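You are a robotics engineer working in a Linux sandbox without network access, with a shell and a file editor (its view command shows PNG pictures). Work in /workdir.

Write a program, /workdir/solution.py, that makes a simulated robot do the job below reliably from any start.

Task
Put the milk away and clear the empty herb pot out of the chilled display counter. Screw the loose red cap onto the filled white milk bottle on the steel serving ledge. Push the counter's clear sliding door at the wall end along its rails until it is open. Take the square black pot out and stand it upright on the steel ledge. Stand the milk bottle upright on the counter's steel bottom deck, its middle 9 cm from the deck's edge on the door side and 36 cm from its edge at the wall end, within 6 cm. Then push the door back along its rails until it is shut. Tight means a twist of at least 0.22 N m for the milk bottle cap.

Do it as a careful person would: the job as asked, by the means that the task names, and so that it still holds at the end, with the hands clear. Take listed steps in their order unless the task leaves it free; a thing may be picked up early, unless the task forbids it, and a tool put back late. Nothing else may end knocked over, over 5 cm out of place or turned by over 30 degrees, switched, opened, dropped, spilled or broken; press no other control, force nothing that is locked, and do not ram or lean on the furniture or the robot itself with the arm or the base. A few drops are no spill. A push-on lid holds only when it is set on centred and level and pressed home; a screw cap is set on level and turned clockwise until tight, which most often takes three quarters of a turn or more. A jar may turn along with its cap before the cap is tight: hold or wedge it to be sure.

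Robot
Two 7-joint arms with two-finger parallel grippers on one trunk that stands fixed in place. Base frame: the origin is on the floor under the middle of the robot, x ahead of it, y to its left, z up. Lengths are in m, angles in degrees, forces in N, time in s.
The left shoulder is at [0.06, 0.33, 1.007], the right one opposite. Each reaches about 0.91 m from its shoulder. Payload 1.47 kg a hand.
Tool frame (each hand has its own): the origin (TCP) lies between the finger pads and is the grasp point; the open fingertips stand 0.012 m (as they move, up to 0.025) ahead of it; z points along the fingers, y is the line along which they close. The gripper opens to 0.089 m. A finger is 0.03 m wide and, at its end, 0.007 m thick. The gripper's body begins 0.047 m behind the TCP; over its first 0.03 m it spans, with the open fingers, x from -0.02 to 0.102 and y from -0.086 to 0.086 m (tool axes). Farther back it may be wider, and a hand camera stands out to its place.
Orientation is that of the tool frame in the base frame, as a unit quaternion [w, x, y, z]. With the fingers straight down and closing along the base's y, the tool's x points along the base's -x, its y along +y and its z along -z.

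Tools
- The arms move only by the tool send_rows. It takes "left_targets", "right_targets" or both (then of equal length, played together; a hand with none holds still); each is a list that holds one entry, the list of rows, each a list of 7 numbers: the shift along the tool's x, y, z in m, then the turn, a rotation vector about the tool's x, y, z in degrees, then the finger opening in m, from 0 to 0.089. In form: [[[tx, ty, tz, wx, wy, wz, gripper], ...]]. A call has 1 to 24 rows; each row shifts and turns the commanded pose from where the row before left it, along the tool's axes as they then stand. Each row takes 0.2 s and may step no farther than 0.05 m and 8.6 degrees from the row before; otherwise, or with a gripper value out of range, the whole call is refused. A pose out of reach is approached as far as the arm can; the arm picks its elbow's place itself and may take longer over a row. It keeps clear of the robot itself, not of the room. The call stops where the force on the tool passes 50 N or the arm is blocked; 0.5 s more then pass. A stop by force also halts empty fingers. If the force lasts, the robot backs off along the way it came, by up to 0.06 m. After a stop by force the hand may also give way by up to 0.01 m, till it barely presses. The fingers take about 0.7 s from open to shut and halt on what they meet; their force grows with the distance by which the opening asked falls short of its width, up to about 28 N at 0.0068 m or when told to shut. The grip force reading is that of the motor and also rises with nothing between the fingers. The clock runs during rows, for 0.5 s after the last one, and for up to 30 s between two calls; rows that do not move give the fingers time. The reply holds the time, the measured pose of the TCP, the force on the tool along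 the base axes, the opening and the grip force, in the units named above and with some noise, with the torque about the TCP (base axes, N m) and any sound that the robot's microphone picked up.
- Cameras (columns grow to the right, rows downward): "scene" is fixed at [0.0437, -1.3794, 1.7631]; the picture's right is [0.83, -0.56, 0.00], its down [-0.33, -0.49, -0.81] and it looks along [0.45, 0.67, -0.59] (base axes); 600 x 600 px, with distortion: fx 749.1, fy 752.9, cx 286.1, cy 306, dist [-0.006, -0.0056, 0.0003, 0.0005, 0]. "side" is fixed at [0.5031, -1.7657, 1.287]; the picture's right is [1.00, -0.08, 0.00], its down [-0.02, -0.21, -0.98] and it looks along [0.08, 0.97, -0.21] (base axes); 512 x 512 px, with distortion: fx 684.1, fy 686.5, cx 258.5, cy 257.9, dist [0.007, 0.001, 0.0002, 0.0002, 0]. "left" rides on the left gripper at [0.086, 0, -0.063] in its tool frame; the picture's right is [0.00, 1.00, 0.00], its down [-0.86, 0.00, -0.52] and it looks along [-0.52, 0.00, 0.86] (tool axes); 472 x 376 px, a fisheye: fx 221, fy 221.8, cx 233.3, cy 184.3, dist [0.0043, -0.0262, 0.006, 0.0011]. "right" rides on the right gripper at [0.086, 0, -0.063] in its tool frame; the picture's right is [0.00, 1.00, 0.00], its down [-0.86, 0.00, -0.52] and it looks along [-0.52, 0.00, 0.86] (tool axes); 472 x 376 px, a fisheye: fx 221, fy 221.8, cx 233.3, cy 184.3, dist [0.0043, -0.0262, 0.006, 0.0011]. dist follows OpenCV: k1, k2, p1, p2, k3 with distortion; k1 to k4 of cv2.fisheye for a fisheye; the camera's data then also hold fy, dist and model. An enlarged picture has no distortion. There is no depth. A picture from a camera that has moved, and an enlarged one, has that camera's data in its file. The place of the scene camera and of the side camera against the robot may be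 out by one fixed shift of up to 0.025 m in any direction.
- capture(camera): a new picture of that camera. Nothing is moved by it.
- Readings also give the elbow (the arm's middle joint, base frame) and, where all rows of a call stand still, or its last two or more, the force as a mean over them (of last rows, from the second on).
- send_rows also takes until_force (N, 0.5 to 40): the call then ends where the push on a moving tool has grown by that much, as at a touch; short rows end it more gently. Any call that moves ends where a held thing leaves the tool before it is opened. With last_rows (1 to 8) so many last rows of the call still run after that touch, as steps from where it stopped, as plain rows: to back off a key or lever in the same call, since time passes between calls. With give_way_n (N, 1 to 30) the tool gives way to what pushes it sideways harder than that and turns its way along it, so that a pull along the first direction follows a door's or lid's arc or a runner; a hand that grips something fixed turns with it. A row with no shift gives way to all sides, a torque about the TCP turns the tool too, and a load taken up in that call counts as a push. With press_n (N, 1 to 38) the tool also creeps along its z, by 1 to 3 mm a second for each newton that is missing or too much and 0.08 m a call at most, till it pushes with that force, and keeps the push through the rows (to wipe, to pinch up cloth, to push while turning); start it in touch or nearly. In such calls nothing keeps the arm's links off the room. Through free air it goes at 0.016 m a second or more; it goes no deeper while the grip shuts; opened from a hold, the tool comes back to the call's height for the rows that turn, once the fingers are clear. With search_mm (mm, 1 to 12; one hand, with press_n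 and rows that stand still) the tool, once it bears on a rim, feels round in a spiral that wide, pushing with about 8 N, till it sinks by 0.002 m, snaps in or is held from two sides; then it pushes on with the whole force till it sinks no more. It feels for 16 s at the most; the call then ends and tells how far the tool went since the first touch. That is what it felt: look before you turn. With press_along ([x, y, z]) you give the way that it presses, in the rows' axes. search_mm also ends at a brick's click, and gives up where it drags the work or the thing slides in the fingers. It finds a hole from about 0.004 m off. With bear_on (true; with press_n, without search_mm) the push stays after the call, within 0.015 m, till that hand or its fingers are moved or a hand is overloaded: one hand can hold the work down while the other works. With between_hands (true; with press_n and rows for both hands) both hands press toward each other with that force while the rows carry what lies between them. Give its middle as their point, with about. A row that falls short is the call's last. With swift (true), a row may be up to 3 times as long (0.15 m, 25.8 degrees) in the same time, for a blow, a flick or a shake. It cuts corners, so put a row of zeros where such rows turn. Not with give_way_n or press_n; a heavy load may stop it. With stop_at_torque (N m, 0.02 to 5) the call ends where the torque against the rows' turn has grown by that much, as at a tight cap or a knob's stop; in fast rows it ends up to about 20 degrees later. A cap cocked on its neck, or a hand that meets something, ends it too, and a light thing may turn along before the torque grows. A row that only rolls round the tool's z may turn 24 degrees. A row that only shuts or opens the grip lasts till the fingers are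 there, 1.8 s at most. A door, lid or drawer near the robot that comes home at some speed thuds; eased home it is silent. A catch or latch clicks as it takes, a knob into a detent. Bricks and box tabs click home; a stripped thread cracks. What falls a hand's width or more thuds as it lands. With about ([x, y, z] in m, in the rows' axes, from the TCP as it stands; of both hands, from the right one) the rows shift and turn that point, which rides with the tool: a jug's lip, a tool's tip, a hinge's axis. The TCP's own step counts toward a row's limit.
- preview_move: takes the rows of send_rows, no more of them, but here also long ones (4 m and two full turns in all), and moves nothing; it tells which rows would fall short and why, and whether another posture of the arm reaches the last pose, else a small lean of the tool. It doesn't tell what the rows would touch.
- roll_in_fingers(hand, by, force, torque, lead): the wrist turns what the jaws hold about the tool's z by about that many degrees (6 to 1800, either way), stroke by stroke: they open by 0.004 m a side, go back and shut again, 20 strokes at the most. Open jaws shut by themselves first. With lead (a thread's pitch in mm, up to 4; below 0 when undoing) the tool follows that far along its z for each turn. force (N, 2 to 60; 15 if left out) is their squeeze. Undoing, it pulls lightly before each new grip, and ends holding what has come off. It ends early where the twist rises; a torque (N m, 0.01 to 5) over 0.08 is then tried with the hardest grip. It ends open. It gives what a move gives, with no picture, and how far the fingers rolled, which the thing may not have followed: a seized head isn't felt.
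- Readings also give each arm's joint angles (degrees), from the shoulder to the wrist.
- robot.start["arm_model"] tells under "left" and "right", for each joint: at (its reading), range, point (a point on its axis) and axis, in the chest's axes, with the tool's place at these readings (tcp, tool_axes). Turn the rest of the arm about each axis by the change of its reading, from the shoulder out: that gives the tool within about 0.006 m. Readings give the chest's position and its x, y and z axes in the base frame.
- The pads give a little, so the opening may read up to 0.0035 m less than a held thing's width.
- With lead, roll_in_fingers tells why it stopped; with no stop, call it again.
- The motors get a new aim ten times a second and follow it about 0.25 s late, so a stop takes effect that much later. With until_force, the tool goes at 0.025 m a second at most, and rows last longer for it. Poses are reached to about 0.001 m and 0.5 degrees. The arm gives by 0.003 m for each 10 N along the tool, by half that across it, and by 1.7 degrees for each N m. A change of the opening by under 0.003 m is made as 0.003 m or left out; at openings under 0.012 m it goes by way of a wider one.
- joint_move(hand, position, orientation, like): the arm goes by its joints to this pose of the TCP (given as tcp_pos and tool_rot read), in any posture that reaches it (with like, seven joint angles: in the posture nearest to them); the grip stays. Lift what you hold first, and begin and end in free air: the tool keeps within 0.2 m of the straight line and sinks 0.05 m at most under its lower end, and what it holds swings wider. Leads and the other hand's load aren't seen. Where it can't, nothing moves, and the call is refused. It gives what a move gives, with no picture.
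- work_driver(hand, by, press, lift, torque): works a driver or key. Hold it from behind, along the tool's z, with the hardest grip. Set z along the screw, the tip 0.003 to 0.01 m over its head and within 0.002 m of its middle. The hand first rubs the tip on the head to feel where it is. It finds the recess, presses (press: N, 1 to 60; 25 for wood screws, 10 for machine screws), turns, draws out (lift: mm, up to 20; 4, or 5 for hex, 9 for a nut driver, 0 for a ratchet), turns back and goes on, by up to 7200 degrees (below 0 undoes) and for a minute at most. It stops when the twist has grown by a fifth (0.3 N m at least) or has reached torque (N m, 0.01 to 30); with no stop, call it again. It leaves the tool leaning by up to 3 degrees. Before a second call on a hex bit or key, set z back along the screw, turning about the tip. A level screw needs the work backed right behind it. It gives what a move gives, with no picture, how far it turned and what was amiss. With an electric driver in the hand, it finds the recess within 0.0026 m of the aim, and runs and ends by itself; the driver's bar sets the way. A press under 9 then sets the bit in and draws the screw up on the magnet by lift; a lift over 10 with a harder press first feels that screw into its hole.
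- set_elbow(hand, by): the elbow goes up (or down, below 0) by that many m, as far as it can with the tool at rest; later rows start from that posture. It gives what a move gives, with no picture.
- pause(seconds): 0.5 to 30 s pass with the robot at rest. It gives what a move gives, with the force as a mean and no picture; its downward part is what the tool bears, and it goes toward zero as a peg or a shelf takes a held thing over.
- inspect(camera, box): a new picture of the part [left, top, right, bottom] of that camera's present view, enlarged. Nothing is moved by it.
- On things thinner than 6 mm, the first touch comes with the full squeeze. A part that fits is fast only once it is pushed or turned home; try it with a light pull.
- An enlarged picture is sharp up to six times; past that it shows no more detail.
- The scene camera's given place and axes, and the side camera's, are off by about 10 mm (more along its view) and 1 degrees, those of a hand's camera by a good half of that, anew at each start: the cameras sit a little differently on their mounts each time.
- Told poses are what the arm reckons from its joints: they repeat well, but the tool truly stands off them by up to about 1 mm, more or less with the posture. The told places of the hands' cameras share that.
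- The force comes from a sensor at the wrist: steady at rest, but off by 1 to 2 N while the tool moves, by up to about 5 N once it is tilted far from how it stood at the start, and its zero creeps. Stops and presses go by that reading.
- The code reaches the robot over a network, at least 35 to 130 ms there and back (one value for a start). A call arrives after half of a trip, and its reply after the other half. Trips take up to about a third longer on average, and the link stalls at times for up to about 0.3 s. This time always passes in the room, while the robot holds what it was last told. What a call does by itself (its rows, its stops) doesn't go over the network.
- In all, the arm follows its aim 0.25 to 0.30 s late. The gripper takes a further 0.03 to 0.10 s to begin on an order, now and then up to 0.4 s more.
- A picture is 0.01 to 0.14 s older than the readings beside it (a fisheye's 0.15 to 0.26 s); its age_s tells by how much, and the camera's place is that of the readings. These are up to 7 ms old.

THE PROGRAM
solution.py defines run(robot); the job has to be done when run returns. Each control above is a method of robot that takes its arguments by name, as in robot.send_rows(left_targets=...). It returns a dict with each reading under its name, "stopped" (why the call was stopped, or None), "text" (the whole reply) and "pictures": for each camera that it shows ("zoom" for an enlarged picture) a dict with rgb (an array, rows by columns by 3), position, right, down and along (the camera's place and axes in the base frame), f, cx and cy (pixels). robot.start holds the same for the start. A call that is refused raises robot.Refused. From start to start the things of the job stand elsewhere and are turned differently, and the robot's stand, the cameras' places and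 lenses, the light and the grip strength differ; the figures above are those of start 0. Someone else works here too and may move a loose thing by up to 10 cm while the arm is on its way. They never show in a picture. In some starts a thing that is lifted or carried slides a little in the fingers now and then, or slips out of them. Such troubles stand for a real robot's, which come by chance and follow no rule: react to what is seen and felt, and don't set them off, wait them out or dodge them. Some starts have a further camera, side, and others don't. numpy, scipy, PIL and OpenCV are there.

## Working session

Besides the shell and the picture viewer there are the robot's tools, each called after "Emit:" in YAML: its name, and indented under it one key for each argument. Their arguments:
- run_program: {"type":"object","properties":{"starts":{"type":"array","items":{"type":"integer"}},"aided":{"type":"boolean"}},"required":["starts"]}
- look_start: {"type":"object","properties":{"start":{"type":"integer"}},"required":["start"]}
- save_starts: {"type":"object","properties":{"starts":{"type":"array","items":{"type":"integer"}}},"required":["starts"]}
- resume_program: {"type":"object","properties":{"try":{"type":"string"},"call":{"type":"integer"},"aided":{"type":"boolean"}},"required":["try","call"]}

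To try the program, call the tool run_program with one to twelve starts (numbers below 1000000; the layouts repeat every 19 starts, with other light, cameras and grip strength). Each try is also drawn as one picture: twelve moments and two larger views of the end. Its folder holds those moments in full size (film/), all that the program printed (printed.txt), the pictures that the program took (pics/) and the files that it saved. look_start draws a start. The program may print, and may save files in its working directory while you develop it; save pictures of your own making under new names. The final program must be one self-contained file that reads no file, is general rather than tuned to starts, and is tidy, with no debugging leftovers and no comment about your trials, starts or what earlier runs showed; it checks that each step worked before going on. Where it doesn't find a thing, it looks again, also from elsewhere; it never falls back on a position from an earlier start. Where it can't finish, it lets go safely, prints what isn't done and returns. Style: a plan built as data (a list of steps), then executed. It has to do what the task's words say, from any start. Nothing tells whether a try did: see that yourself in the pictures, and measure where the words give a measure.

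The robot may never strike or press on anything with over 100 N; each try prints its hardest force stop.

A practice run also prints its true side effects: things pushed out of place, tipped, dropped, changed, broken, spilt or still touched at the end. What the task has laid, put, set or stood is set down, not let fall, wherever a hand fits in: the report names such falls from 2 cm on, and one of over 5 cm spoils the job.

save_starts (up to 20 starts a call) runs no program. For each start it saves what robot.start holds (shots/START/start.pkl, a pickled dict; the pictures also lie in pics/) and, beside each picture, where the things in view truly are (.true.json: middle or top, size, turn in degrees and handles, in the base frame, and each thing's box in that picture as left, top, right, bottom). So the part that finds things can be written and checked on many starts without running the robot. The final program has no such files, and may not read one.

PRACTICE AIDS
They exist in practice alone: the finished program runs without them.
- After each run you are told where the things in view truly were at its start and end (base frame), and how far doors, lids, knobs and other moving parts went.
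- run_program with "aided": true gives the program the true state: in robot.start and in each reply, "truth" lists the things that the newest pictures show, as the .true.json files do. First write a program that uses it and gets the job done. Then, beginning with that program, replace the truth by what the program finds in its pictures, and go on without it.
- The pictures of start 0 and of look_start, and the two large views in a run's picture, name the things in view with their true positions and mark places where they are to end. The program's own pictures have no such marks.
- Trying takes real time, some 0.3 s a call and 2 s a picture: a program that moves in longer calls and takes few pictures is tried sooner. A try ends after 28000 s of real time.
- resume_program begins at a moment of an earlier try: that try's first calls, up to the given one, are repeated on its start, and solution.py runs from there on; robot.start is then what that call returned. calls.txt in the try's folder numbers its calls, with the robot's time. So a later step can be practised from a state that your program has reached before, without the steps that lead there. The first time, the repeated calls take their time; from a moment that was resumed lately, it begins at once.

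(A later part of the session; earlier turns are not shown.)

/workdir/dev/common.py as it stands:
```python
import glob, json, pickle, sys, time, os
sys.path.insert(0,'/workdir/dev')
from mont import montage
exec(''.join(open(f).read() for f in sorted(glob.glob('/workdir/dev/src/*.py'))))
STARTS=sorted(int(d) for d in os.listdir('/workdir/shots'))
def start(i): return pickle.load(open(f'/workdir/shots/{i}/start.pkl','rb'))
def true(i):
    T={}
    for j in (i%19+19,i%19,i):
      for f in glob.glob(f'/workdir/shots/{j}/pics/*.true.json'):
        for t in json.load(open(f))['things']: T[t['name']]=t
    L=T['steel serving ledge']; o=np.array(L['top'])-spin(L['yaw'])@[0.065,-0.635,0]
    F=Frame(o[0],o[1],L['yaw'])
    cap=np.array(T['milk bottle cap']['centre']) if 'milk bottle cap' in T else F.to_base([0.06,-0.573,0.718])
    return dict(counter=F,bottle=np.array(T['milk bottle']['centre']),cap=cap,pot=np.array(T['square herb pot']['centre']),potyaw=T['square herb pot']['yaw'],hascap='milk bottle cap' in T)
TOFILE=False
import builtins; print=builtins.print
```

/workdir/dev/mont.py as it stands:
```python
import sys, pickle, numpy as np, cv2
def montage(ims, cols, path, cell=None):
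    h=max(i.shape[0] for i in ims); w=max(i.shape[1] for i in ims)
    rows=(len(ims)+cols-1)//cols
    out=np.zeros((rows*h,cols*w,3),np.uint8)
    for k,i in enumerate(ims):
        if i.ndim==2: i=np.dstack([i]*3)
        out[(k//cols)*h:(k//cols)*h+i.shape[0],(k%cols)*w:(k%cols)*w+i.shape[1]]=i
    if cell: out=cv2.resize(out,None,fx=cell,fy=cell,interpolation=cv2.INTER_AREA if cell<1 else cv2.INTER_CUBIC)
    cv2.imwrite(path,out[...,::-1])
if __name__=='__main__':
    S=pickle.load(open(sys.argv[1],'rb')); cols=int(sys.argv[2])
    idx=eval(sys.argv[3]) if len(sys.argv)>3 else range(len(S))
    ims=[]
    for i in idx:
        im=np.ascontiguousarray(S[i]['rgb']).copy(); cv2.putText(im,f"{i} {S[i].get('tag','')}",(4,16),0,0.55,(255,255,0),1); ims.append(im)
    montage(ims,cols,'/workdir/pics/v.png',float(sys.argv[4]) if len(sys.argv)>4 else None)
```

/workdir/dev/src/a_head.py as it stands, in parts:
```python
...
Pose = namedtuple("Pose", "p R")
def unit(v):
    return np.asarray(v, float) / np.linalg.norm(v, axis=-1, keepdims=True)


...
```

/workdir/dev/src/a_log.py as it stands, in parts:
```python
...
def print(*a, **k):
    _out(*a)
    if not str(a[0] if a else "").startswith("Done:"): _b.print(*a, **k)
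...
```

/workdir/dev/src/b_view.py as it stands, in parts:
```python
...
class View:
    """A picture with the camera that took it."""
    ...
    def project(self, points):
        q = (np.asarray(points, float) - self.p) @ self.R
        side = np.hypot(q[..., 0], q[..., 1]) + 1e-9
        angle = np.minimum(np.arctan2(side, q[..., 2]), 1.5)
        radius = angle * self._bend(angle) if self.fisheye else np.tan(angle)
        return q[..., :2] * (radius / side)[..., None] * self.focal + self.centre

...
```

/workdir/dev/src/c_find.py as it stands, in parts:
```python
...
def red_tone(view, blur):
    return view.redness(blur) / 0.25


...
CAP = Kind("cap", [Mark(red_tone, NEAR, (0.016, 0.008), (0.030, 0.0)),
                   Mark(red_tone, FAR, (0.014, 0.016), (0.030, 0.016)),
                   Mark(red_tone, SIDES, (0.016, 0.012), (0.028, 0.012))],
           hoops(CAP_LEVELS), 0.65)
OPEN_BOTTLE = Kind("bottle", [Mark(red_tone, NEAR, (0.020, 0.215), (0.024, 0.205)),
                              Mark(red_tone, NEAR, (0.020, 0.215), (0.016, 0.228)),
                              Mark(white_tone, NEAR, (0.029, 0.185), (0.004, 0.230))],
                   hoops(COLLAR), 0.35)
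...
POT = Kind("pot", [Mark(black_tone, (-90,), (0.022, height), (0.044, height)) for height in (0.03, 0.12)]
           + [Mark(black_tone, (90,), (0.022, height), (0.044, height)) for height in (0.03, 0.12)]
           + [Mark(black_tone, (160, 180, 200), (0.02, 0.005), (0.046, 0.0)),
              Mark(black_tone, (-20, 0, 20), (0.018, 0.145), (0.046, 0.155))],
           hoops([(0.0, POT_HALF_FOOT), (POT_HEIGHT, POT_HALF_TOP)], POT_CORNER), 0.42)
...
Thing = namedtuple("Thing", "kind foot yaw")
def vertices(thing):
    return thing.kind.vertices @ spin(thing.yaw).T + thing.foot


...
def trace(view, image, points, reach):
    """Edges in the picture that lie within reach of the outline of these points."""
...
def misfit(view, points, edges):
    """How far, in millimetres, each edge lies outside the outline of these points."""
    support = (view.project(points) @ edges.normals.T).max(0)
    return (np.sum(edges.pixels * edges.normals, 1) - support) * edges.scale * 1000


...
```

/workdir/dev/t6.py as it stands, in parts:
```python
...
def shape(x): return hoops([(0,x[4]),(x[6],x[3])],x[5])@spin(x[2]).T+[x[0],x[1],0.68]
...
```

```bash
cd /workdir; for s in 1 2 7 8; do echo "== $s"; grep "# held\|# seat\|# turned\|mounts\|# counter\|TRUE" runs/009_start$s/log.txt | cut -c1-200; done; echo; sed -n '/# held/,/Stopped/p' runs/009_start1/log.txt | cut -c1-170 | head -30
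```

```text
== 1
   # counter [0.5294 0.3702 0.    ] 0.66 1.09
   # mounts {'left': ([2.0, 1.4, 2.6], [-0.26, 0.01, -0.07]), 'right': ([-3.9, -0.5, 2.0], [0.22, 0.5, 0.16])} ['err [-0.9 -0.5]', 'err [-0.9 -0.4]']
   # counter [0.5381 0.3759 0.    ] 0.03 0.72
   # TRUE milk bottle cap [0.599, -0.202, 0.718] -> [0.599, -0.202, 0.993] t 74.8
   # TRUE milk bottle cap [0.599, -0.202, 0.993] -> [0.625, -0.066, 0.993] t 77.2
   # held cap 0.9 [ 2.6 -2.3 22.9]
   # TRUE milk bottle cap [0.625, -0.066, 0.993] -> [0.627, -0.068, 0.949] t 97.8
   # TRUE milk bottle cap [0.627, -0.068, 0.949] -> [0.627, -0.068, 0.939] t 100.4
   # seat [-4.000e-01 -1.000e-01  2.231e+02]
   # turned 273.22385386274254 twist 0.54 proud 3.6
== 2
   # counter [0.4904 0.3205 0.    ] 0.7 1.21
   # mounts {'left': ([-2.3, 0.5, -5.2], [-0.11, -0.11, 0.51]), 'right': ([-0.3, 1.5, -8.9], [0.38, -0.07, 0.2])} ['err [-0.1  0.3]', 'err [-0.5  0.7]']
   # counter [0.4871 0.3231 0.    ] 0.26 0.95
   # TRUE milk bottle cap [0.55, -0.249, 0.718] -> [0.551, -0.249, 0.993] t 80.7
   # TRUE milk bottle cap [0.551, -0.249, 0.993] -> [0.531, -0.071, 0.993] t 83.6
   # held cap 0.89 [ 1.9 -0.3 22.7]
   # TRUE milk bottle cap [0.532, -0.071, 0.993] -> [0.534, -0.073, 0.949] t 104.6
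   # TRUE milk bottle cap [0.534, -0.073, 0.949] -> [0.534, -0.072, 0.939] t 107.3
   # seat [ -0.5   1.  223.3]
   # turned 272.2977070480245 twist 0.73 proud 3.3
== 7
   # counter [0.5309 0.2657 0.    ] 0.42 1.06
   # mounts {'left': ([-4.4, 2.9, -11.3], [0.25, -0.28, 0.17]), 'right': ([0.8, 3.8, 4.8], [-0.49, 0.6, 0.2])} ['err [-1.1 -1.1]', 'err [-0.7 -0.1]']
   # counter [0.5375 0.2714 0.    ] 0.09 0.78
   # TRUE milk bottle cap [0.6, -0.3, 0.72] -> [0.589, -0.293, 0.718] t 70.6
   # TRUE milk bottle cap [0.588, -0.293, 0.718] -> [0.586, -0.294, 0.991] t 95.1
   # TRUE milk bottle cap [0.586, -0.294, 0.991] -> [0.62, -0.15, 0.993] t 97.5
   # held cap 0.87 [ 4.1 -0.8 23.7]
   # TRUE milk bottle cap [0.619, -0.152, 0.993] -> [0.624, -0.156, 0.949] t 121.8
   # seat [  0.7  -0.5 231.9]
   # TRUE milk bottle cap [0.625, -0.156, 0.948] -> [0.619, -0.152, 0.988] t 125.8
   # held cap 0.88 [ 3.5 -0.1 23.6]
   # TRUE milk bottle cap [0.619, -0.152, 0.988] -> [0.623, -0.155, 0.95] t 127.8
   # TRUE milk bottle cap [0.623, -0.155, 0.95] -> [0.624, -0.156, 0.939] t 145.6
   # seat [ 5.00e-01 -1.00e-01  2.23e+02]
   # turned 272.55049005000296 twist 0.53 proud 3.3
== 8
   # counter [0.4801 0.3238 0.    ] 1.02 1.18
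   # mounts {'left': ([1.4, -0.4, 1.7], [-0.76, -0.63, 0.32]), 'right': ([2.0, -2.3, 4.7], [0.14, 0.06, 0.32])} ['err [-0.7  0.1]', 'err [-0.8  0.3]']
   # counter [0.488  0.3223 0.    ] 0.09 0.85
   # TRUE milk bottle cap [0.551, -0.25, 0.718] -> [0.551, -0.251, 0.993] t 66.4
   # TRUE milk bottle cap [0.551, -0.251, 0.993] -> [0.574, -0.097, 0.993] t 69.1
   # held cap 0.83 [ 0.6 -0.5 23.5]
   # TRUE milk bottle cap [0.574, -0.099, 0.992] -> [0.575, -0.098, 0.95] t 90.3
   # TRUE milk bottle cap [0.575, -0.098, 0.95] -> [0.574, -0.098, 0.939] t 92.9
   # seat [ -0.4   0.4 222.4]
   # turned 273.75961057301254 twist 0.6 proud 2.7
   # TRUE square herb pot [0.87, 0.02, 0.762] -> [0.828, 0.034, 0.762] t 253.9
   # TRUE square herb pot [0.828, 0.034, 0.762] -> [0.726, 0.062, 0.758] t 256.5
   # TRUE square herb pot [0.726, 0.062, 0.758] -> [0.727, 0.063, 0.793] t 258.7
   # TRUE square herb pot [0.727, 0.063, 0.793] -> [0.618, 0.033, 0.81] t 261.7
   # TRUE square herb pot [0.618, 0.033, 0.81] -> [0.619, 0.028, 0.795] t 263.2
   # TRUE square herb pot [0.619, 0.028, 0.795] -> [0.608, 0.165, 0.798] t 266.0
   # TRUE square herb pot [0.608, 0.165, 0.798] -> [0.611, 0.164, 0.79] t 268.0
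   # TRUE square herb pot [0.611, 0.164, 0.79] -> [0.758, 0.115, 0.715] t 269.4
   # TRUE square herb pot [0.758, 0.115, 0.715] -> [0.749, 0.116, 0.712] t 271.0

   # held cap 0.9 [ 2.6 -2.3 22.9]
   # TRUE milk bottle cap [0.625, -0.066, 0.993] -> [0.627, -0.068, 0.949] t 97.8
     97.8 r send_ n6  p[0.629 -0.0699 0.9665] F[0.0 0.0 0.2] T[0.02 -0.01 0.02] w0.0416 q[54 40 -47 72 29 80 -130] 
   # TRUE milk bottle cap [0.627, -0.068, 0.949] -> [0.627, -0.068, 0.939] t 100.4
     100.4 r send_ n10 press_n=7 p[0.6289 -0.0701 0.956] F[-2.9 -0.8 7.1] T[-0.03 0.13 0.01] w0.0416 q[55 40 -46 74 29 78 -131] 
   # seat [-4.000e-01 -1.000e-01  2.231e+02]
     106.3 r send_ n24 press_n=5 stop_at=0.14 p[0.6282 -0.0696 0.9554] F[-3.9 -0.8 4.4] T[0.25 0.21 0.06] w0.0416 q[59 45 -56 72 37 82 -39] 
     111.7 r send_ n24 press_n=5 stop_at=0.14 p[0.6283 -0.0682 0.9543] F[-3.5 1.5 3.7] T[0.24 -0.05 0.03] w0.0416 q[64 50 -67 73 45 84 54] 
     115.6 r send_ n24 press_n=5 stop_at=0.14 p[0.6295 -0.0689 0.9534] F[-0.8 -0.1 0.1] T[-0.07 -0.06 -0.17] w0.0416 q[65 53 -72 72 50 87 111] row 16 (right hand): TORQUE
     116.6 r send_ n2 press_n=5 p[0.6299 -0.068 0.9532] F[-1.1 -0.2 6.4] T[-0.08 -0.09 0.21] w0.0416 q[65 54 -72 72 50 87 114] 
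     117.6 r send_ n2 press_n=5 p[0.6299 -0.0684 0.9532] F[-1.0 -0.2 4.8] T[-0.07 -0.14 0.23] w0.0416 q[65 54 -72 72 50 87 116] 
     118.6 r send_ n2 press_n=5 p[0.6298 -0.0689 0.9537] F[-0.8 0.2 5.3] T[-0.12 -0.07 0.28] w0.0416 q[65 54 -73 72 50 87 119] 
     119.6 r send_ n2 press_n=5 p[0.6299 -0.0687 0.9537] F[-0.7 0.6 4.8] T[0.01 -0.09 0.31] w0.0416 q[65 54 -73 72 51 87 122] 
     120.6 r send_ n2 press_n=5 p[0.6302 -0.0687 0.9536] F[-1.2 0.0 4.9] T[-0.09 -0.09 0.36] w0.0416 q[65 54 -73 72 51 87 125] 
     121.6 r send_ n2 press_n=5 p[0.63 -0.0687 0.9536] F[-0.8 -0.2 4.5] T[-0.08 -0.11 0.4] w0.0416 q[66 54 -73 72 51 87 127] 
     122.7 r send_ n2 press_n=5 p[0.6303 -0.0694 0.9536] F[-1.3 -0.6 4.4] T[-0.27 -0.14 0.4] w0.0416 q[66 54 -74 72 51 87 130] 
     123.7 r send_ n2 press_n=5 p[0.6302 -0.0689 0.9535] F[-0.9 -0.4 4.5] T[-0.19 -0.05 0.55] w0.0416 q[66 55 -74 72 52 88 133] 
   # turned 273.22385386274254 twist 0.54 proud 3.6
Stopped: the cap does not come down tight.
```

```bash
cd /workdir; sed -n '/# pick cap/,$p' runs/009_start16/log.txt | cut -c1-170 | head -40; echo ======; sed -n '/mounts/,$p' runs/009_start13/log.txt | cut -c1-170 | head -40
```

```text
   # pick cap right heading 140 dip 90 clearance 0.071 cost 0.12 [56, 22, -33, 85, 12, 77, -117]
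     53.2 r joint n0  p[0.5497 -0.2519 0.9205] F[0.1 0.1 0.0] T[-0.01 0.02 0.01] w0.0888 q[41 9 -34 115 6 57 -135] off-like 5 
     54.6 r send_ n3  p[0.5496 -0.2518 0.9205] F[0.0 0.2 -0.1] T[-0.02 0.01 0.01] w0.0659 q[41 9 -34 115 6 57 -135] 
     55.6 r send_ n2  p[0.5499 -0.2508 0.9205] F[0.1 0.1 -0.2] T[-0.02 0.02 0.01] w0.0659 q[41 9 -34 116 6 57 -135] 
   # sight right cap 0.86 [ 0.0612 -0.5713  0.71  ] 0 err [ 0.2 -1.1]
     59.4 r send_ n15 until_f=4.5 p[0.5501 -0.2509 0.8481] F[0.1 0.0 -0.2] T[-0.01 0.02 0.01] w0.0659 q[42 17 -34 120 13 47 -140] 
     62.8 r send_ n14 until_f=4.5 p[0.5501 -0.2507 0.7809] F[0.0 0.1 -0.2] T[-0.02 0.01 0.01] w0.0659 q[38 25 -29 122 19 38 -144] 
   # sight right cap 0.8 [ 0.0614 -0.5723  0.71  ] 0 err [ 0.5 -2.1]
     65.6 r send_ n10 until_f=4.5 p[0.5505 -0.2522 0.7366] F[0.0 0.1 -0.1] T[-0.02 0.01 0.01] w0.0659 q[36 31 -26 121 25 33 -148] 
     67.2 r send_ n3  p[0.5504 -0.2523 0.7365] F[0.0 0.1 -0.2] T[-0.02 0.01 0.01] w0.0416 q[36 31 -26 121 25 33 -148] 
   # TRUE milk bottle cap [0.549, -0.251, 0.718] -> [0.61, -0.203, 0.737] t 70.7
     70.7 r send_ n16  p[0.5506 -0.2529 1.004] F[0.3 0.2 -0.2] T[-0.04 0.05 0.0] w0.0000 q[40 4 -32 106 3 70 -133] heard: thud | row 15 (right hand): the held thing left 
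     72.5 r send_ n3  p[0.5507 -0.253 1.0042] F[0.0 0.0 -0.2] T[-0.02 0.01 0.01] w0.0888 q[40 5 -32 106 3 70 -133] 
     74.2 r send_ n5  p[0.5503 -0.2532 1.0791] F[0.1 -0.1 -0.2] T[0.01 0.02 0.01] w0.0888 q[39 4 -31 94 2 82 -133] 
     75.8 r send_ n5  p[0.5504 -0.2527 1.1535] F[0.0 -0.1 -0.3] T[0.02 0.0 0.01] w0.0888 q[37 8 -31 78 4 95 -134] 
   # sight right cap 0.0 [ 0.0614 -0.5723  0.71  ] 0 err [-62.5 -49.1]
   # spot cap [1.34 0.52]
   # sight right cap 0.42 [ 0.1257 -0.5239  0.71  ] 0 err [ 1.8 -0.7]
   # sight right cap 0.27 [ 0.0591 -0.3654  0.71  ] 0 err [-64.9 157.9]
     78.2 r joint n0  p[0.5418 -0.306 1.0495] F[0.0 0.3 -0.2] T[-0.04 0.01 0.01] w0.0888 q[43 -8 -35 112 -14 66 -139] off-like 1 
     79.7 r joint n0  p[0.4693 -0.2521 0.9251] F[-0.1 0.0 -0.2] T[0.0 -0.01 0.01] w0.0888 q[53 -23 -41 147 -32 37 -144] off-like 0 
     80.7 r send_ n2  p[0.4692 -0.2522 0.9256] F[0.0 0.1 -0.2] T[-0.01 0.01 0.01] w0.0888 q[53 -23 -40 147 -32 37 -144] 
   # sight right cap 0.0 [ 0.0614 -0.5723  0.71  ] 0 err [-62.5 -49.1]
   # spot cap [0.92 0.59 0.5  0.48]
   # sight right cap 0.51 [ 0.1382 -0.5237  0.71  ] 0 err [14.2 -0.4]
   # sight right cap 0.26 [ 0.0833 -0.3425  0.71  ] 0 err [-40.7 180.8]
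   # sight right cap 0.22 [ 0.1309 -0.2765  0.71  ] 0 err [  6.9 246.8]
     83.7 r joint n0  p[0.4721 -0.1311 0.9257] F[0.0 0.0 -0.3] T[0.0 -0.01 0.01] w0.0888 q[61 -10 -32 138 -24 37 -134] off-like 0 
     85.5 r send_ n2  p[0.4732 -0.1287 0.925] F[-0.1 0.0 -0.3] T[-0.01 -0.02 0.0] w0.0888 q[61 -10 -33 138 -24 36 -134] 
   # sight right cap 0.0 [ 0.0614 -0.5723  0.71  ] 0 err [-62.5 -49.1]
   # spot cap [0.98 0.69 0.68]
   # sight right cap 0.5 [ 0.1383 -0.5294  0.71  ] 0 err [14.3 -6.1]
   # sight right cap 0.27 [ 0.0915 -0.3705  0.71  ] 0 err [-32.4 152.8]
   # sight right cap 0.22 [ 0.1217 -0.3533  0.71  ] 0 err [ -2.3 170. ]
     88.4 r joint n0  p[0.4033 -0.0677 0.9041] F[0.0 0.0 -0.3] T[-0.01 0.0 0.01] w0.0888 q[63 -6 -21 136 -20 46 -85] off-like 4 
     89.7 r joint n0  p[0.4259 0.121 0.8994] F[0.1 0.4 -0.4] T[-0.04 0.0 -0.02] w0.0888 q[68 16 -11 115 -40 38 -92] off-like 1 
     90.7 r send_ n2  p[0.4251 0.1197 0.8995] F[-0.1 0.2 -0.1] T[-0.02 0.0 -0.01] w0.0888 q[68 16 -12 115 -40 38 -92] 
   # sight right cap 0.0 [ 0.0614 -0.5723  0.71  ] 0 err [-62.5 -49.1]
   # spot cap [1.08]
   # sight right cap 0.38 [ 0.125  -0.5271  0.721 ] 0 err [ 1.  -3.8]
======
   # mounts {'left': ([-2.8, 0.5, -2.9], [-0.2, -0.13, -0.29]), 'right': ([-6.8, -3.4, 5.4], [-0.24, -0.27, 0.14])} ['err [-0.5 -0.5]', 'err [-0.8  0.3]']
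   # counter [0.1516 0.5383 0.    ] 45.09 0.72
Done: find the cap and the bottle
   # make room [] 0.2809163366976626
   # pick bottle right heading -30 dip 10 clearance 0.054 cost 0.17 [58, 51, 4, 90, -123, 57, 146]
     65.3 r joint n0  p[0.4865 0.2058 1.0303] F[-0.4 0.0 0.2] T[0.03 0.01 0.0] w0.0887 q[72 28 -5 90 -78 63 122] off-like 0 
     66.7 r joint n0  p[0.3801 0.1957 0.9088] F[-0.4 0.2 0.0] T[0.04 -0.01 -0.04] w0.0887 q[67 26 10 119 -111 69 145] off-like 0 
     67.7 r send_ n2  p[0.3805 0.1952 0.9085] F[-0.5 0.2 0.1] T[0.03 0.01 -0.06] w0.0887 q[66 26 10 119 -111 68 145] 
   # sight right bottle 0.61 [ 0.0603 -0.4848  0.709 ] 0 err [-0.5  0.8]
     73.0 r send_ n23 until_f=4.5 p[0.4668 0.2185 0.8433] F[-0.7 0.2 0.3] T[0.03 0.04 -0.05] w0.0887 q[61 42 6 104 -120 64 148] 
   # sight right bottle 0.73 [ 0.221  -0.585   0.6772] 0 err [183.9  43.8]
   # spot bottle [0.49 0.46]
   # sight right bottle 0.27 [-0.0033 -0.4469  0.7212] 0 err [-72.3 -17.5]
   # sight right bottle 0.48 [ 0.7302 -1.0002  0.5861] 0 err [837.5 111.3]
     75.5 r send_ n6  p[0.3799 0.1959 0.9094] F[-0.3 0.2 0.3] T[0.02 0.04 -0.05] w0.0887 q[66 26 11 119 -111 69 145] 
   # sight right bottle 0.61 [ 0.0601 -0.4846  0.7093] 0 err [-0.8  0.8]
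   # pick bottle right heading -30 dip 10 clearance 0.054 cost 0.01 [58, 51, 4, 90, -123, 57, 146]
     77.6 r joint n0  p[0.3802 0.1961 0.9091] F[-0.4 0.3 0.1] T[0.03 0.02 -0.06] w0.0887 q[66 26 11 119 -111 69 145] off-like 1 
     78.6 r send_ n2  p[0.3801 0.1964 0.9079] F[-0.4 0.2 0.2] T[0.03 0.03 -0.05] w0.0887 q[66 27 11 118 -111 69 145] 
   # sight right bottle 0.61 [ 0.0601 -0.4846  0.7089] 0 err [-0.7  0.7]
     84.0 r send_ n23 until_f=4.5 p[0.4666 0.2189 0.8436] F[-0.6 0.2 0.1] T[0.03 0.01 -0.07] w0.0887 q[61 42 7 104 -120 64 148] 
   # sight right bottle 0.74 [ 0.2268 -0.5873  0.675 ] 0 err [189.6  46.3]
   # spot bottle [0.5  0.46]
   # sight right bottle 0.28 [-0.0041 -0.4452  0.7216] 0 err [-74.  -16.9]
   # sight right bottle 0.39 [ 0.5188 -0.8421  0.6215] 0 err [576.2  73.2]
     86.7 r send_ n6  p[0.3788 0.1972 0.9074] F[-0.4 0.4 0.2] T[0.02 0.03 -0.08] w0.0887 q[65 27 12 118 -111 70 145] 
   # sight right bottle 0.61 [ 0.0603 -0.4842  0.7091] 0 err [-0.9  1.2]
   # pick bottle right heading -30 dip 10 clearance 0.058 cost 0.01 [55, 51, 8, 90, -124, 59, 144]
     88.9 r joint n0  p[0.3805 0.1966 0.9084] F[-0.5 0.4 0.1] T[0.04 0.01 -0.07] w0.0887 q[62 27 15 119 -112 70 144] off-like 0 
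     89.9 r send_ n2  p[0.38 0.1964 0.9092] F[-0.2 0.1 0.1] T[0.03 0.01 -0.03] w0.0887 q[62 26 15 119 -112 70 144] 
   # sight right bottle 0.61 [ 0.0605 -0.485   0.7092] 0 err [-0.2  0.8]
     95.2 r send_ n23 until_f=4.5 p[0.4653 0.2199 0.8421] F[-0.5 0.1 0.1] T[0.03 0.0 -0.04] w0.0887 q[58 42 10 105 -122 66 147] 
   # sight right bottle 0.66 [ 0.2055 -0.5815  0.681 ] 0 err [170.5  35.3]
   # spot bottle [0.48 0.46]
   # sight right bottle 0.8 [ 0.2183 -0.6122  0.6792] 0 err [201.2  22.7]
   # sight right bottle 0.29 [-0.0037 -0.4452  0.7202] 0 err [-73.7 -16.6]
     97.9 r send_ n6  p[0.3797 0.1972 0.909] F[-0.2 0.2 0.0] T[0.04 0.01 -0.04] w0.0887 q[62 27 16 119 -112 71 144] 
   # sight right bottle 0.61 [ 0.0598 -0.485   0.7089] 0 err [-0.7  0.3]
   # pick bottle right heading -30 dip 10 clearance 0.062 cost 0.01 [53, 51, 10, 91, -126, 60, 144]
     100.1 r joint n0  p[0.3801 0.1954 0.9081] F[-0.2 0.2 0.1] T[0.03 0.02 -0.05] w0.0887 q[60 27 18 119 -112 71 144] off-like 0 
```

```bash
cd /workdir; sed -n '/# pick pot/,$p' runs/009_start8/log.txt | grep -v joint | cut -c1-190 | head -36; echo; sed -n '/# pick cap/,/# pick bottle/p' runs/009_start7/log.txt | grep -v joint | cut -c1-170 | head -30
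```

```text
   # pick pot left heading -40 dip 2 clearance 0.03 cost 1.7 [28, 86, -29, 42, 161, 44, -137]
     238.9 l send_ n3  p[0.7474 0.1232 0.8432] F[0.2 0.2 1.0] T[0.12 0.07 -0.02] w0.0890 q[36 51 -31 106 155 72 -147] 
     239.9 l send_ n2  p[0.7487 0.1234 0.8442] F[0.2 0.3 0.9] T[0.11 0.06 -0.03] w0.0890 q[36 51 -31 105 155 72 -147] 
   # sight left pot 0.76 [ 0.381  -0.3018  0.68  ] 36 err [0.5 0.2]
     245.0 l send_ n21 until_f=4.5 p[0.8154 0.0653 0.7894] F[0.3 0.5 0.8] T[0.09 0.04 -0.07] w0.0890 q[32 69 -27 78 161 61 -145] 
   # sight left pot 0.65 [ 0.3812 -0.3034  0.68  ] 29 err [ 0.7 -1.5]
     249.1 l send_ n15 until_f=4.5 p[0.8688 0.02 0.7887] F[0.4 0.6 0.7] T[0.09 0.04 -0.1] w0.0890 q[28 84 -26 45 160 44 -138] 
     250.7 l send_ n3  p[0.8688 0.0202 0.7889] F[0.1 0.6 0.7] T[0.06 0.04 -0.06] w0.0710 q[28 84 -26 45 160 44 -138] 
   # carry pot to [ 0.065 -0.11   0.71 ] clearance 0.018 cost 2.21 [45, -21, -65, 162, 113, 59, -163]
     252.3 l send_ n2  p[0.8693 0.0198 0.7963] F[0.6 0.3 -1.0] T[0.07 0.01 -0.09] w0.0710 q[28 83 -26 46 159 44 -138] 
   # TRUE square herb pot [0.87, 0.02, 0.762] -> [0.828, 0.034, 0.762] t 253.9
     253.9 l send_ n5  p[0.8275 0.0341 0.7963] F[0.3 0.3 -0.6] T[0.1 0.04 -0.06] w0.0710 q[34 71 -27 70 162 56 -144] 
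   # TRUE square herb pot [0.828, 0.034, 0.762] -> [0.726, 0.062, 0.758] t 256.5
     256.5 l send_ n10  p[0.7122 0.0728 0.8179] F[0.7 0.2 -0.4] T[0.14 0.08 -0.07] w0.0678 q[40 50 -27 109 161 71 -152] 
   # TRUE square herb pot [0.726, 0.062, 0.758] -> [0.727, 0.063, 0.793] t 258.7
     258.7 l send_ n4  p[0.7133 0.0737 0.853] F[0.3 0.3 -0.9] T[0.08 0.03 -0.06] w0.0678 q[42 45 -30 111 159 69 -151] 
   # TRUE square herb pot [0.727, 0.063, 0.793] -> [0.618, 0.033, 0.81] t 261.7
     261.7 l send_ n12  p[0.5722 0.0715 0.8538] F[0.9 0.6 1.9] T[0.0 -0.07 -0.04] w0.0678 q[49 29 -28 140 164 78 -163] 
   # TRUE square herb pot [0.618, 0.033, 0.81] -> [0.619, 0.028, 0.795] t 263.2
     263.2 l send_ n4  p[0.5632 0.0739 0.8253] F[0.9 0.7 0.7] T[0.04 -0.02 -0.07] w0.0675 q[48 34 -26 141 166 83 -164] 
   # TRUE square herb pot [0.619, 0.028, 0.795] -> [0.608, 0.165, 0.798] t 266.0
     266.0 l send_ n11  p[0.5515 0.2127 0.8266] F[0.6 0.5 0.7] T[0.0 -0.03 -0.05] w0.0675 q[39 36 -40 148 147 98 -160] 
   # TRUE square herb pot [0.608, 0.165, 0.798] -> [0.611, 0.164, 0.79] t 268.0
     268.0 l send_ n7 until_f=4.0 p[0.5523 0.2135 0.8131] F[1.0 0.4 1.1] T[-0.04 -0.07 -0.07] w0.0675 q[37 39 -38 146 148 100 -160] 
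   # TRUE square herb pot [0.611, 0.164, 0.79] -> [0.758, 0.115, 0.715] t 269.4
     269.4 l send_ n3  p[0.552 0.2134 0.8124] F[0.4 0.6 0.7] T[0.09 0.03 -0.1] w0.0890 q[37 39 -38 147 148 100 -160] 
   # TRUE square herb pot [0.758, 0.115, 0.715] -> [0.749, 0.116, 0.712] t 271.0
     271.0 l send_ n5  p[0.4944 0.2608 0.8221] F[0.2 0.3 0.7] T[0.09 0.05 -0.05] w0.0890 q[34 38 -46 156 136 108 -164] 
     273.0 l send_ n7  p[0.4794 0.2739 0.9525] F[0.6 0.6 0.4] T[0.07 0.0 -0.12] w0.0890 q[45 -20 -65 162 112 59 -163] 
   # sight left pot 0.19 [ 0.0781 -0.1276  0.71  ] 24 err [-182.7   78.9]
   # spot pot [0.42]
   # spot pot [0.5  0.4  0.38 0.36]
   # sight left pot 0.19 [ 0.2039 -0.177   0.68  ] 83 err [-56.8  29.7]
   # sight left pot 0.33 [ 0.1223 -0.1114  0.71  ] 3 err [-138.5   95.1]
   # sight left pot 0.26 [ 0.2062 -0.2091  0.68  ] 86 err [-54.5  -2.5]
     281.6 l send_ n2  p[0.4335 0.2117 1.0356] F[0.1 0.3 -0.1] T[-0.02 0.0 0.0] w0.0890 q[37 -31 -14 138 -18 56 -147] 

   # pick cap right heading 140 dip 90 clearance 0.07 cost 0.08 [34, 24, -22, 80, 9, 78, -128]
     56.3 r send_ n3  p[0.599 -0.3011 0.9205] F[0.0 -0.1 0.3] T[0.01 0.0 0.0] w0.0659 q[24 17 -24 105 8 60 -143] head pan tilt: [-5.9 36.0]
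     57.3 r send_ n2  p[0.5991 -0.3011 0.9206] F[0.2 0.0 0.0] T[0.0 0.02 -0.01] w0.0659 q[25 17 -24 105 8 60 -142] head pan tilt: [-5.9 36.0]
   # sight right cap 0.77 [ 0.0606 -0.5723  0.71  ] 0 err [-1.  -0.8]
     61.0 r send_ n15 until_f=4.5 p[0.5981 -0.3013 0.8482] F[0.2 0.0 0.0] T[0.0 0.03 0.01] w0.0659 q[23 22 -22 110 10 50 -144] head pan tilt: [-5.9 36.0]
     64.4 r send_ n14 until_f=4.5 p[0.5984 -0.3015 0.7813] F[0.0 0.1 0.1] T[0.0 0.0 0.0] w0.0659 q[20 29 -18 112 14 41 -147] head pan tilt: [-5.9 36.0]
   # sight right cap 0.78 [ 0.0617 -0.5728  0.71  ] 0 err [ 0.1 -1.3]
     67.1 r send_ n10 until_f=4.5 p[0.5999 -0.3016 0.7357] F[0.2 0.1 -0.2] T[-0.01 0.03 0.0] w0.0659 q[20 35 -17 111 17 36 -149] head pan tilt: [-5.9 36.0]
     68.7 r send_ n3  p[0.5997 -0.3009 0.7353] F[0.1 -0.1 -0.2] T[0.02 0.02 -0.01] w0.0416 q[20 36 -18 111 17 36 -148] head pan tilt: [-5.9 36.0]
   # TRUE milk bottle cap [0.6, -0.3, 0.72] -> [0.589, -0.293, 0.718] t 70.6
     70.6 r send_ n16  p[0.5992 -0.3008 0.8275] F[0.0 -0.2 -0.3] T[0.04 0.01 0.0] w0.0000 q[22 24 -20 110 11 47 -144] head pan tilt: [-5.9 36.0] | row 7 (right hand): the
     72.4 r send_ n3  p[0.5996 -0.3008 0.8278] F[-0.3 -0.2 -0.1] T[0.04 -0.04 0.0] w0.0888 q[22 24 -20 110 11 47 -144] head pan tilt: [-5.9 36.0]
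     74.0 r send_ n5  p[0.5987 -0.3011 0.9026] F[0.1 -0.2 -0.3] T[0.03 0.01 0.0] w0.0888 q[22 18 -21 106 7 57 -142] head pan tilt: [-5.9 36.0]
     75.6 r send_ n5  p[0.5992 -0.2999 0.977] F[-0.2 -0.1 -0.2] T[0.04 -0.03 0.0] w0.0888 q[22 14 -20 99 5 68 -140] head pan tilt: [-5.9 36.0]
   # sight right cap 0.8 [ 0.0476 -0.5652  0.71  ] 0 err [-3.1 -0.7]
   # pick cap right heading 140 dip 90 clearance 0.062 cost 0.06 [24, 23, -9, 80, 4, 77, -125]
     79.0 r send_ n3  p[0.5862 -0.2942 0.9207] F[0.2 -0.1 0.1] T[0.03 0.03 0.0] w0.0659 q[15 14 -12 108 3 59 -138] head pan tilt: [-5.9 36.0]
     80.0 r send_ n2  p[0.586 -0.2931 0.9207] F[0.2 -0.3 -0.1] T[0.05 0.02 0.0] w0.0659 q[15 14 -12 108 4 59 -139] head pan tilt: [-5.9 36.0]
   # sight right cap 0.81 [ 0.0494 -0.5651  0.71  ] 0 err [-1.2 -0.6]
     83.7 r send_ n15 until_f=4.5 p[0.5868 -0.2939 0.8479] F[-0.1 -0.1 0.2] T[0.02 -0.02 -0.01] w0.0659 q[14 20 -11 113 5 48 -140] head pan tilt: [-5.9 36.0]
     87.2 r send_ n14 until_f=4.5 p[0.5877 -0.2944 0.7803] F[0.0 -0.3 0.0] T[0.05 -0.01 0.0] w0.0659 q[13 27 -9 114 6 39 -140] head pan tilt: [-5.9 36.0]
   # sight right cap 0.77 [ 0.0508 -0.5664  0.71  ] 0 err [ 0.2 -1.9]
     89.8 r send_ n9 until_f=4.5 p[0.5907 -0.2955 0.7365] F[0.1 -0.2 0.1] T[0.03 0.01 0.0] w0.0659 q[11 33 -8 114 7 34 -141] head pan tilt: [-5.9 36.0]
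     91.3 r send_ n3  p[0.5906 -0.2957 0.7365] F[0.0 -0.3 0.0] T[0.05 0.0 0.0] w0.0413 q[11 33 -8 114 7 34 -141] head pan tilt: [-5.9 36.0]
   # TRUE milk bottle cap [0.588, -0.293, 0.718] -> [0.586, -0.294, 0.991] t 95.1
     95.1 r send_ n16  p[0.5888 -0.2966 1.0094] F[0.0 -0.2 0.1] T[0.05 0.0 -0.01] w0.0413 q[13 10 -11 97 2 72 -138] head pan tilt: [-5.9 36.0]
   # TRUE milk bottle cap [0.586, -0.294, 0.991] -> [0.62, -0.15, 0.993] t 97.5
     97.5 r send_ n9  p[0.6222 -0.1528 1.0108] F[0.1 -0.2 0.0] T[0.04 0.01 -0.01] w0.0413 q[21 23 -4 80 2 77 -124] head pan tilt: [-5.9 36.0]
   # pick bottle left heading 0 dip 10 clearance 0.063 cost 0.43 [59, 58, -8, 83, -109, 55, 146]
```

View /workdir/runs/009_start8/film.png

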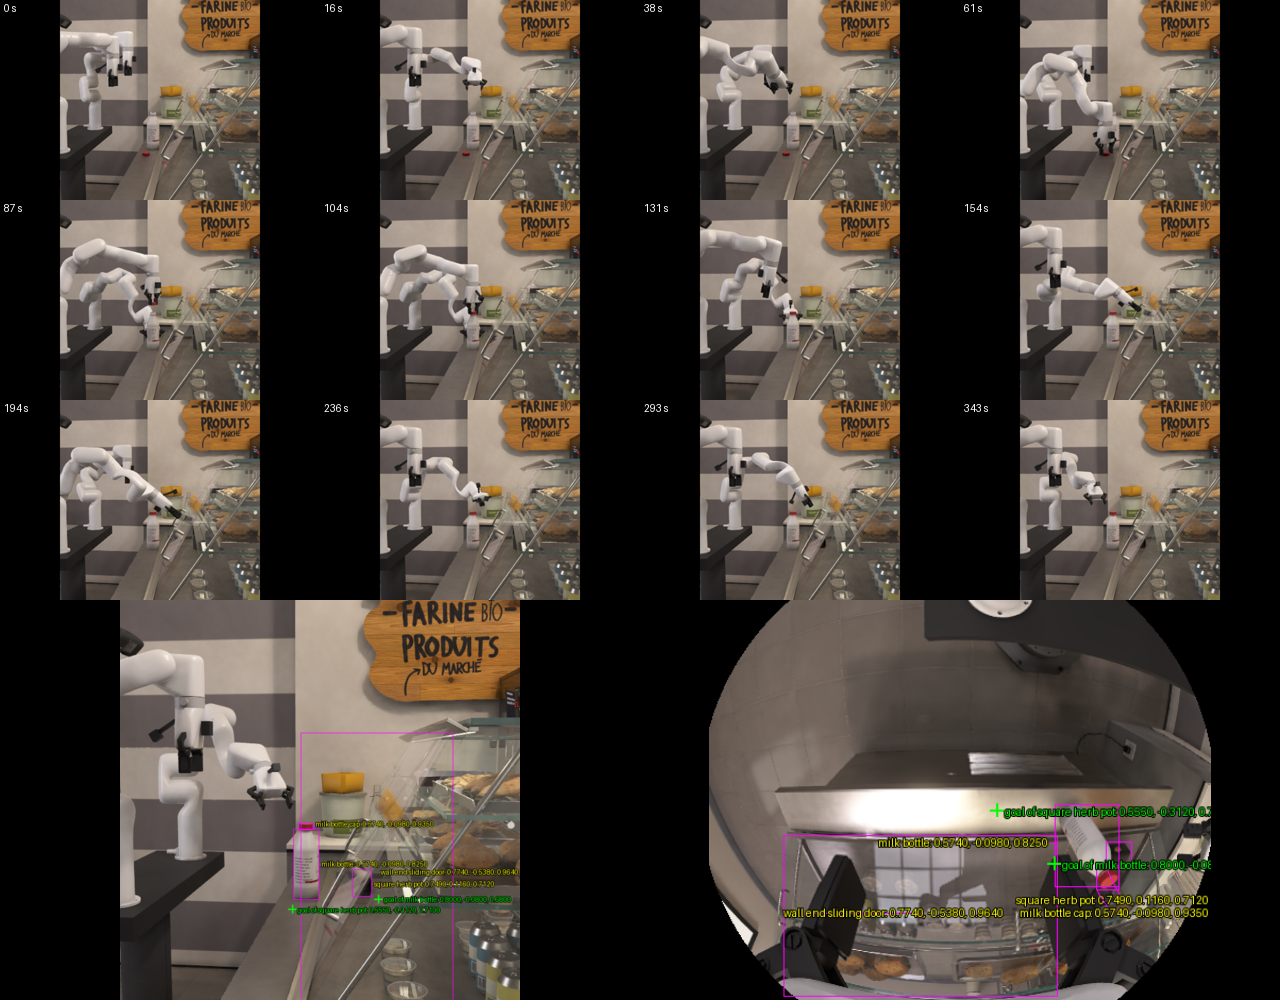

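```bash
cd /workdir/dev; cat >> common.py <<'EOF'
def sights(pattern):
    out=[]
    for f in sorted(glob.glob(f'/workdir/runs/{pattern}/sights.pkl')):
        with open(f,'rb') as h:
            while True:
                try: s=pickle.load(h)
                except EOFError: break
                v=View.__new__(View); v.__dict__.update(s['view']); v.rgb=cv2.imdecode(v.rgb,1); v.told=Pose(*v.told)
                s['view']=v; s['run']=f.split('/')[-2]; s['cal']=not np.allclose(v.p,v.told.p); s['kind']=globals()[s['kind']]
                c=np.array(s['true']['centre']); s['foot']=c-[0,0,{'cap':0.008,'bottle':0.115,'pot':0.075}[s['kind'].name]]
                out.append(s)
    return out
def drawn(v,pts,col=(0,255,0)):
    im=v.rgb.copy()
    for p in v.project(pts):
        if np.all(np.abs(p)<5000): cv2.circle(im,tuple(int(round(x)) for x in p),1,col,-1)
    return im
def sheet(ims,name,cols=5,size=250):
    ims=[cv2.resize(i,(size,size*i.shape[0]//i.shape[1]),interpolation=cv2.INTER_AREA) for i in ims]
    ims=[np.pad(i,((0,size-i.shape[0]),(0,0),(0,0))) for i in ims]
    ims+=[ims[0]*0]*(-len(ims)%cols)
    cv2.imwrite(f'/workdir/pics/{name}.png',np.vstack([np.hstack(ims[k:k+cols]) for k in range(0,len(ims),cols)])[...,::-1])
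EOF
cat > t13.py <<'EOF'
from common import *
S=[s for s in sights('009*') if s['cal']]
ims=[]
for s in S:
    if s['kind'] is POT or np.linalg.norm(s['guess'][0]-s['foot'])>0.008 or min(abs(s['foot'][2]-z) for z in (.71,.68))>0.002: continue
    v=s['view']; th=Thing(s['kind'],s['foot'],0); pts=vertices(th); d=pts.mean(0)-v.p
    e=trace(v,red_tone(v,1.0),pts,0.003)
    if len(e.pixels)<20: continue
    m=misfit(v,pts,e); A=np.column_stack([e.normals,e.normals[:,0]**2,e.normals[:,1]**2])
    c=least_squares(lambda x:A@x-m,np.zeros(4),loss='cauchy',f_scale=0.5).x
    print(s['run'][4:],'CAP' if s['kind'] is CAP else 'OPEN' if s['kind'] is OPEN_BOTTLE else 'CAPPED','dist %.2f elev %2.0f mm/px %.2f f %d'%(np.linalg.norm(d),math.degrees(math.asin(-unit(d)[2])),np.linalg.norm(d)/221*1000,v.focal[0]),'n',len(m),'shift',c[:2].round(2),'grow side/vert',c[2:].round(2))
    if s['kind'] is not CAP and len(ims)<10 and s['run'][4:] in('start13','start8'): ims.append(drawn(v,pts))
sheet(ims,'v')
EOF
python t13.py | awk 'NR<=14 || /OPEN|CAPPED/' | uniq -w 45 | head -50
```

```text
start1 CAP dist 0.27 elev 72 mm/px 1.24 f 1212 n 87 shift [-1.33 -0.2 ] grow side/vert [-0.07 -0.06]
start1 CAP dist 0.15 elev 54 mm/px 0.67 f 873 n 72 shift [-2.31  1.63] grow side/vert [0.1  0.36]
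start1 OPEN dist 0.17 elev 59 mm/px 0.77 f 1004 n 55 shift [-1.96  0.11] grow side/vert [ 0.29 -0.13]
start1 OPEN dist 0.17 elev 60 mm/px 0.77 f 1004 n 55 shift [-2.32  0.34] grow side/vert [ 0.28 -0.27]
start13 OPEN dist 0.22 elev 21 mm/px 0.99 f 1007 n 53 shift [-0.97  1.62] grow side/vert [-0.11 -0.45]
start13 OPEN dist 0.12 elev  7 mm/px 0.52 f 480 n 49 shift [-1.44  2.26] grow side/vert [-0.88 -0.25]
start13 OPEN dist 0.22 elev 21 mm/px 0.99 f 1009 n 53 shift [-1.01  1.5 ] grow side/vert [-0.01 -0.5 ]
start13 OPEN dist 0.12 elev  7 mm/px 0.52 f 479 n 46 shift [-2.51  2.47] grow side/vert [-0.88 -0.12]
start13 OPEN dist 0.22 elev 21 mm/px 0.99 f 1000 n 53 shift [-1.48  1.6 ] grow side/vert [-0.05 -0.42]
start13 OPEN dist 0.12 elev  6 mm/px 0.53 f 478 n 44 shift [-1.01  2.85] grow side/vert [-1.22 -0.11]
start13 OPEN dist 0.22 elev 21 mm/px 0.99 f 1005 n 52 shift [-0.45  2.01] grow side/vert [-0.13 -0.59]
start13 OPEN dist 0.12 elev  6 mm/px 0.52 f 477 n 46 shift [-2.29  2.37] grow side/vert [-0.49 -0.27]
start13 OPEN dist 0.22 elev 21 mm/px 0.99 f 1013 n 53 shift [-1.12  1.47] grow side/vert [ 0.   -0.53]
start13 OPEN dist 0.12 elev  7 mm/px 0.52 f 476 n 49 shift [-2.6   1.51] grow side/vert [-0.12 -0.39]
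start13 OPEN dist 0.22 elev 21 mm/px 0.99 f 1004 n 53 shift [-1.44  1.95] grow side/vert [-0.17 -0.38]
start13 OPEN dist 0.12 elev  6 mm/px 0.53 f 478 n 46 shift [-2.25  2.31] grow side/vert [-0.36 -0.25]
start13 OPEN dist 0.22 elev 21 mm/px 0.99 f 1009 n 54 shift [-2.    1.09] grow side/vert [ 0.16 -0.47]
start2 OPEN dist 0.18 elev 60 mm/px 0.82 f 1048 n 55 shift [ 0.29 -0.06] grow side/vert [ 0.25 -0.04]
start7 OPEN dist 0.17 elev 61 mm/px 0.76 f 986 n 54 shift [-1.16 -0.32] grow side/vert [ 0.27 -0.06]
start7 OPEN dist 0.16 elev 60 mm/px 0.74 f 969 n 55 shift [-1.55 -0.03] grow side/vert [ 0.27 -0.07]
start8 OPEN dist 0.17 elev 59 mm/px 0.76 f 995 n 55 shift [-0.5 -0.3] grow side/vert [ 0.21 -0.04]
start8 OPEN dist 0.17 elev 59 mm/px 0.75 f 985 n 55 shift [-0.62  0.06] grow side/vert [ 0.19 -0.12]
start8 CAPPED dist 0.16 elev 57 mm/px 0.71 f 894 n 90 shift [-1.09  0.86] grow side/vert [0.23 0.67]
```

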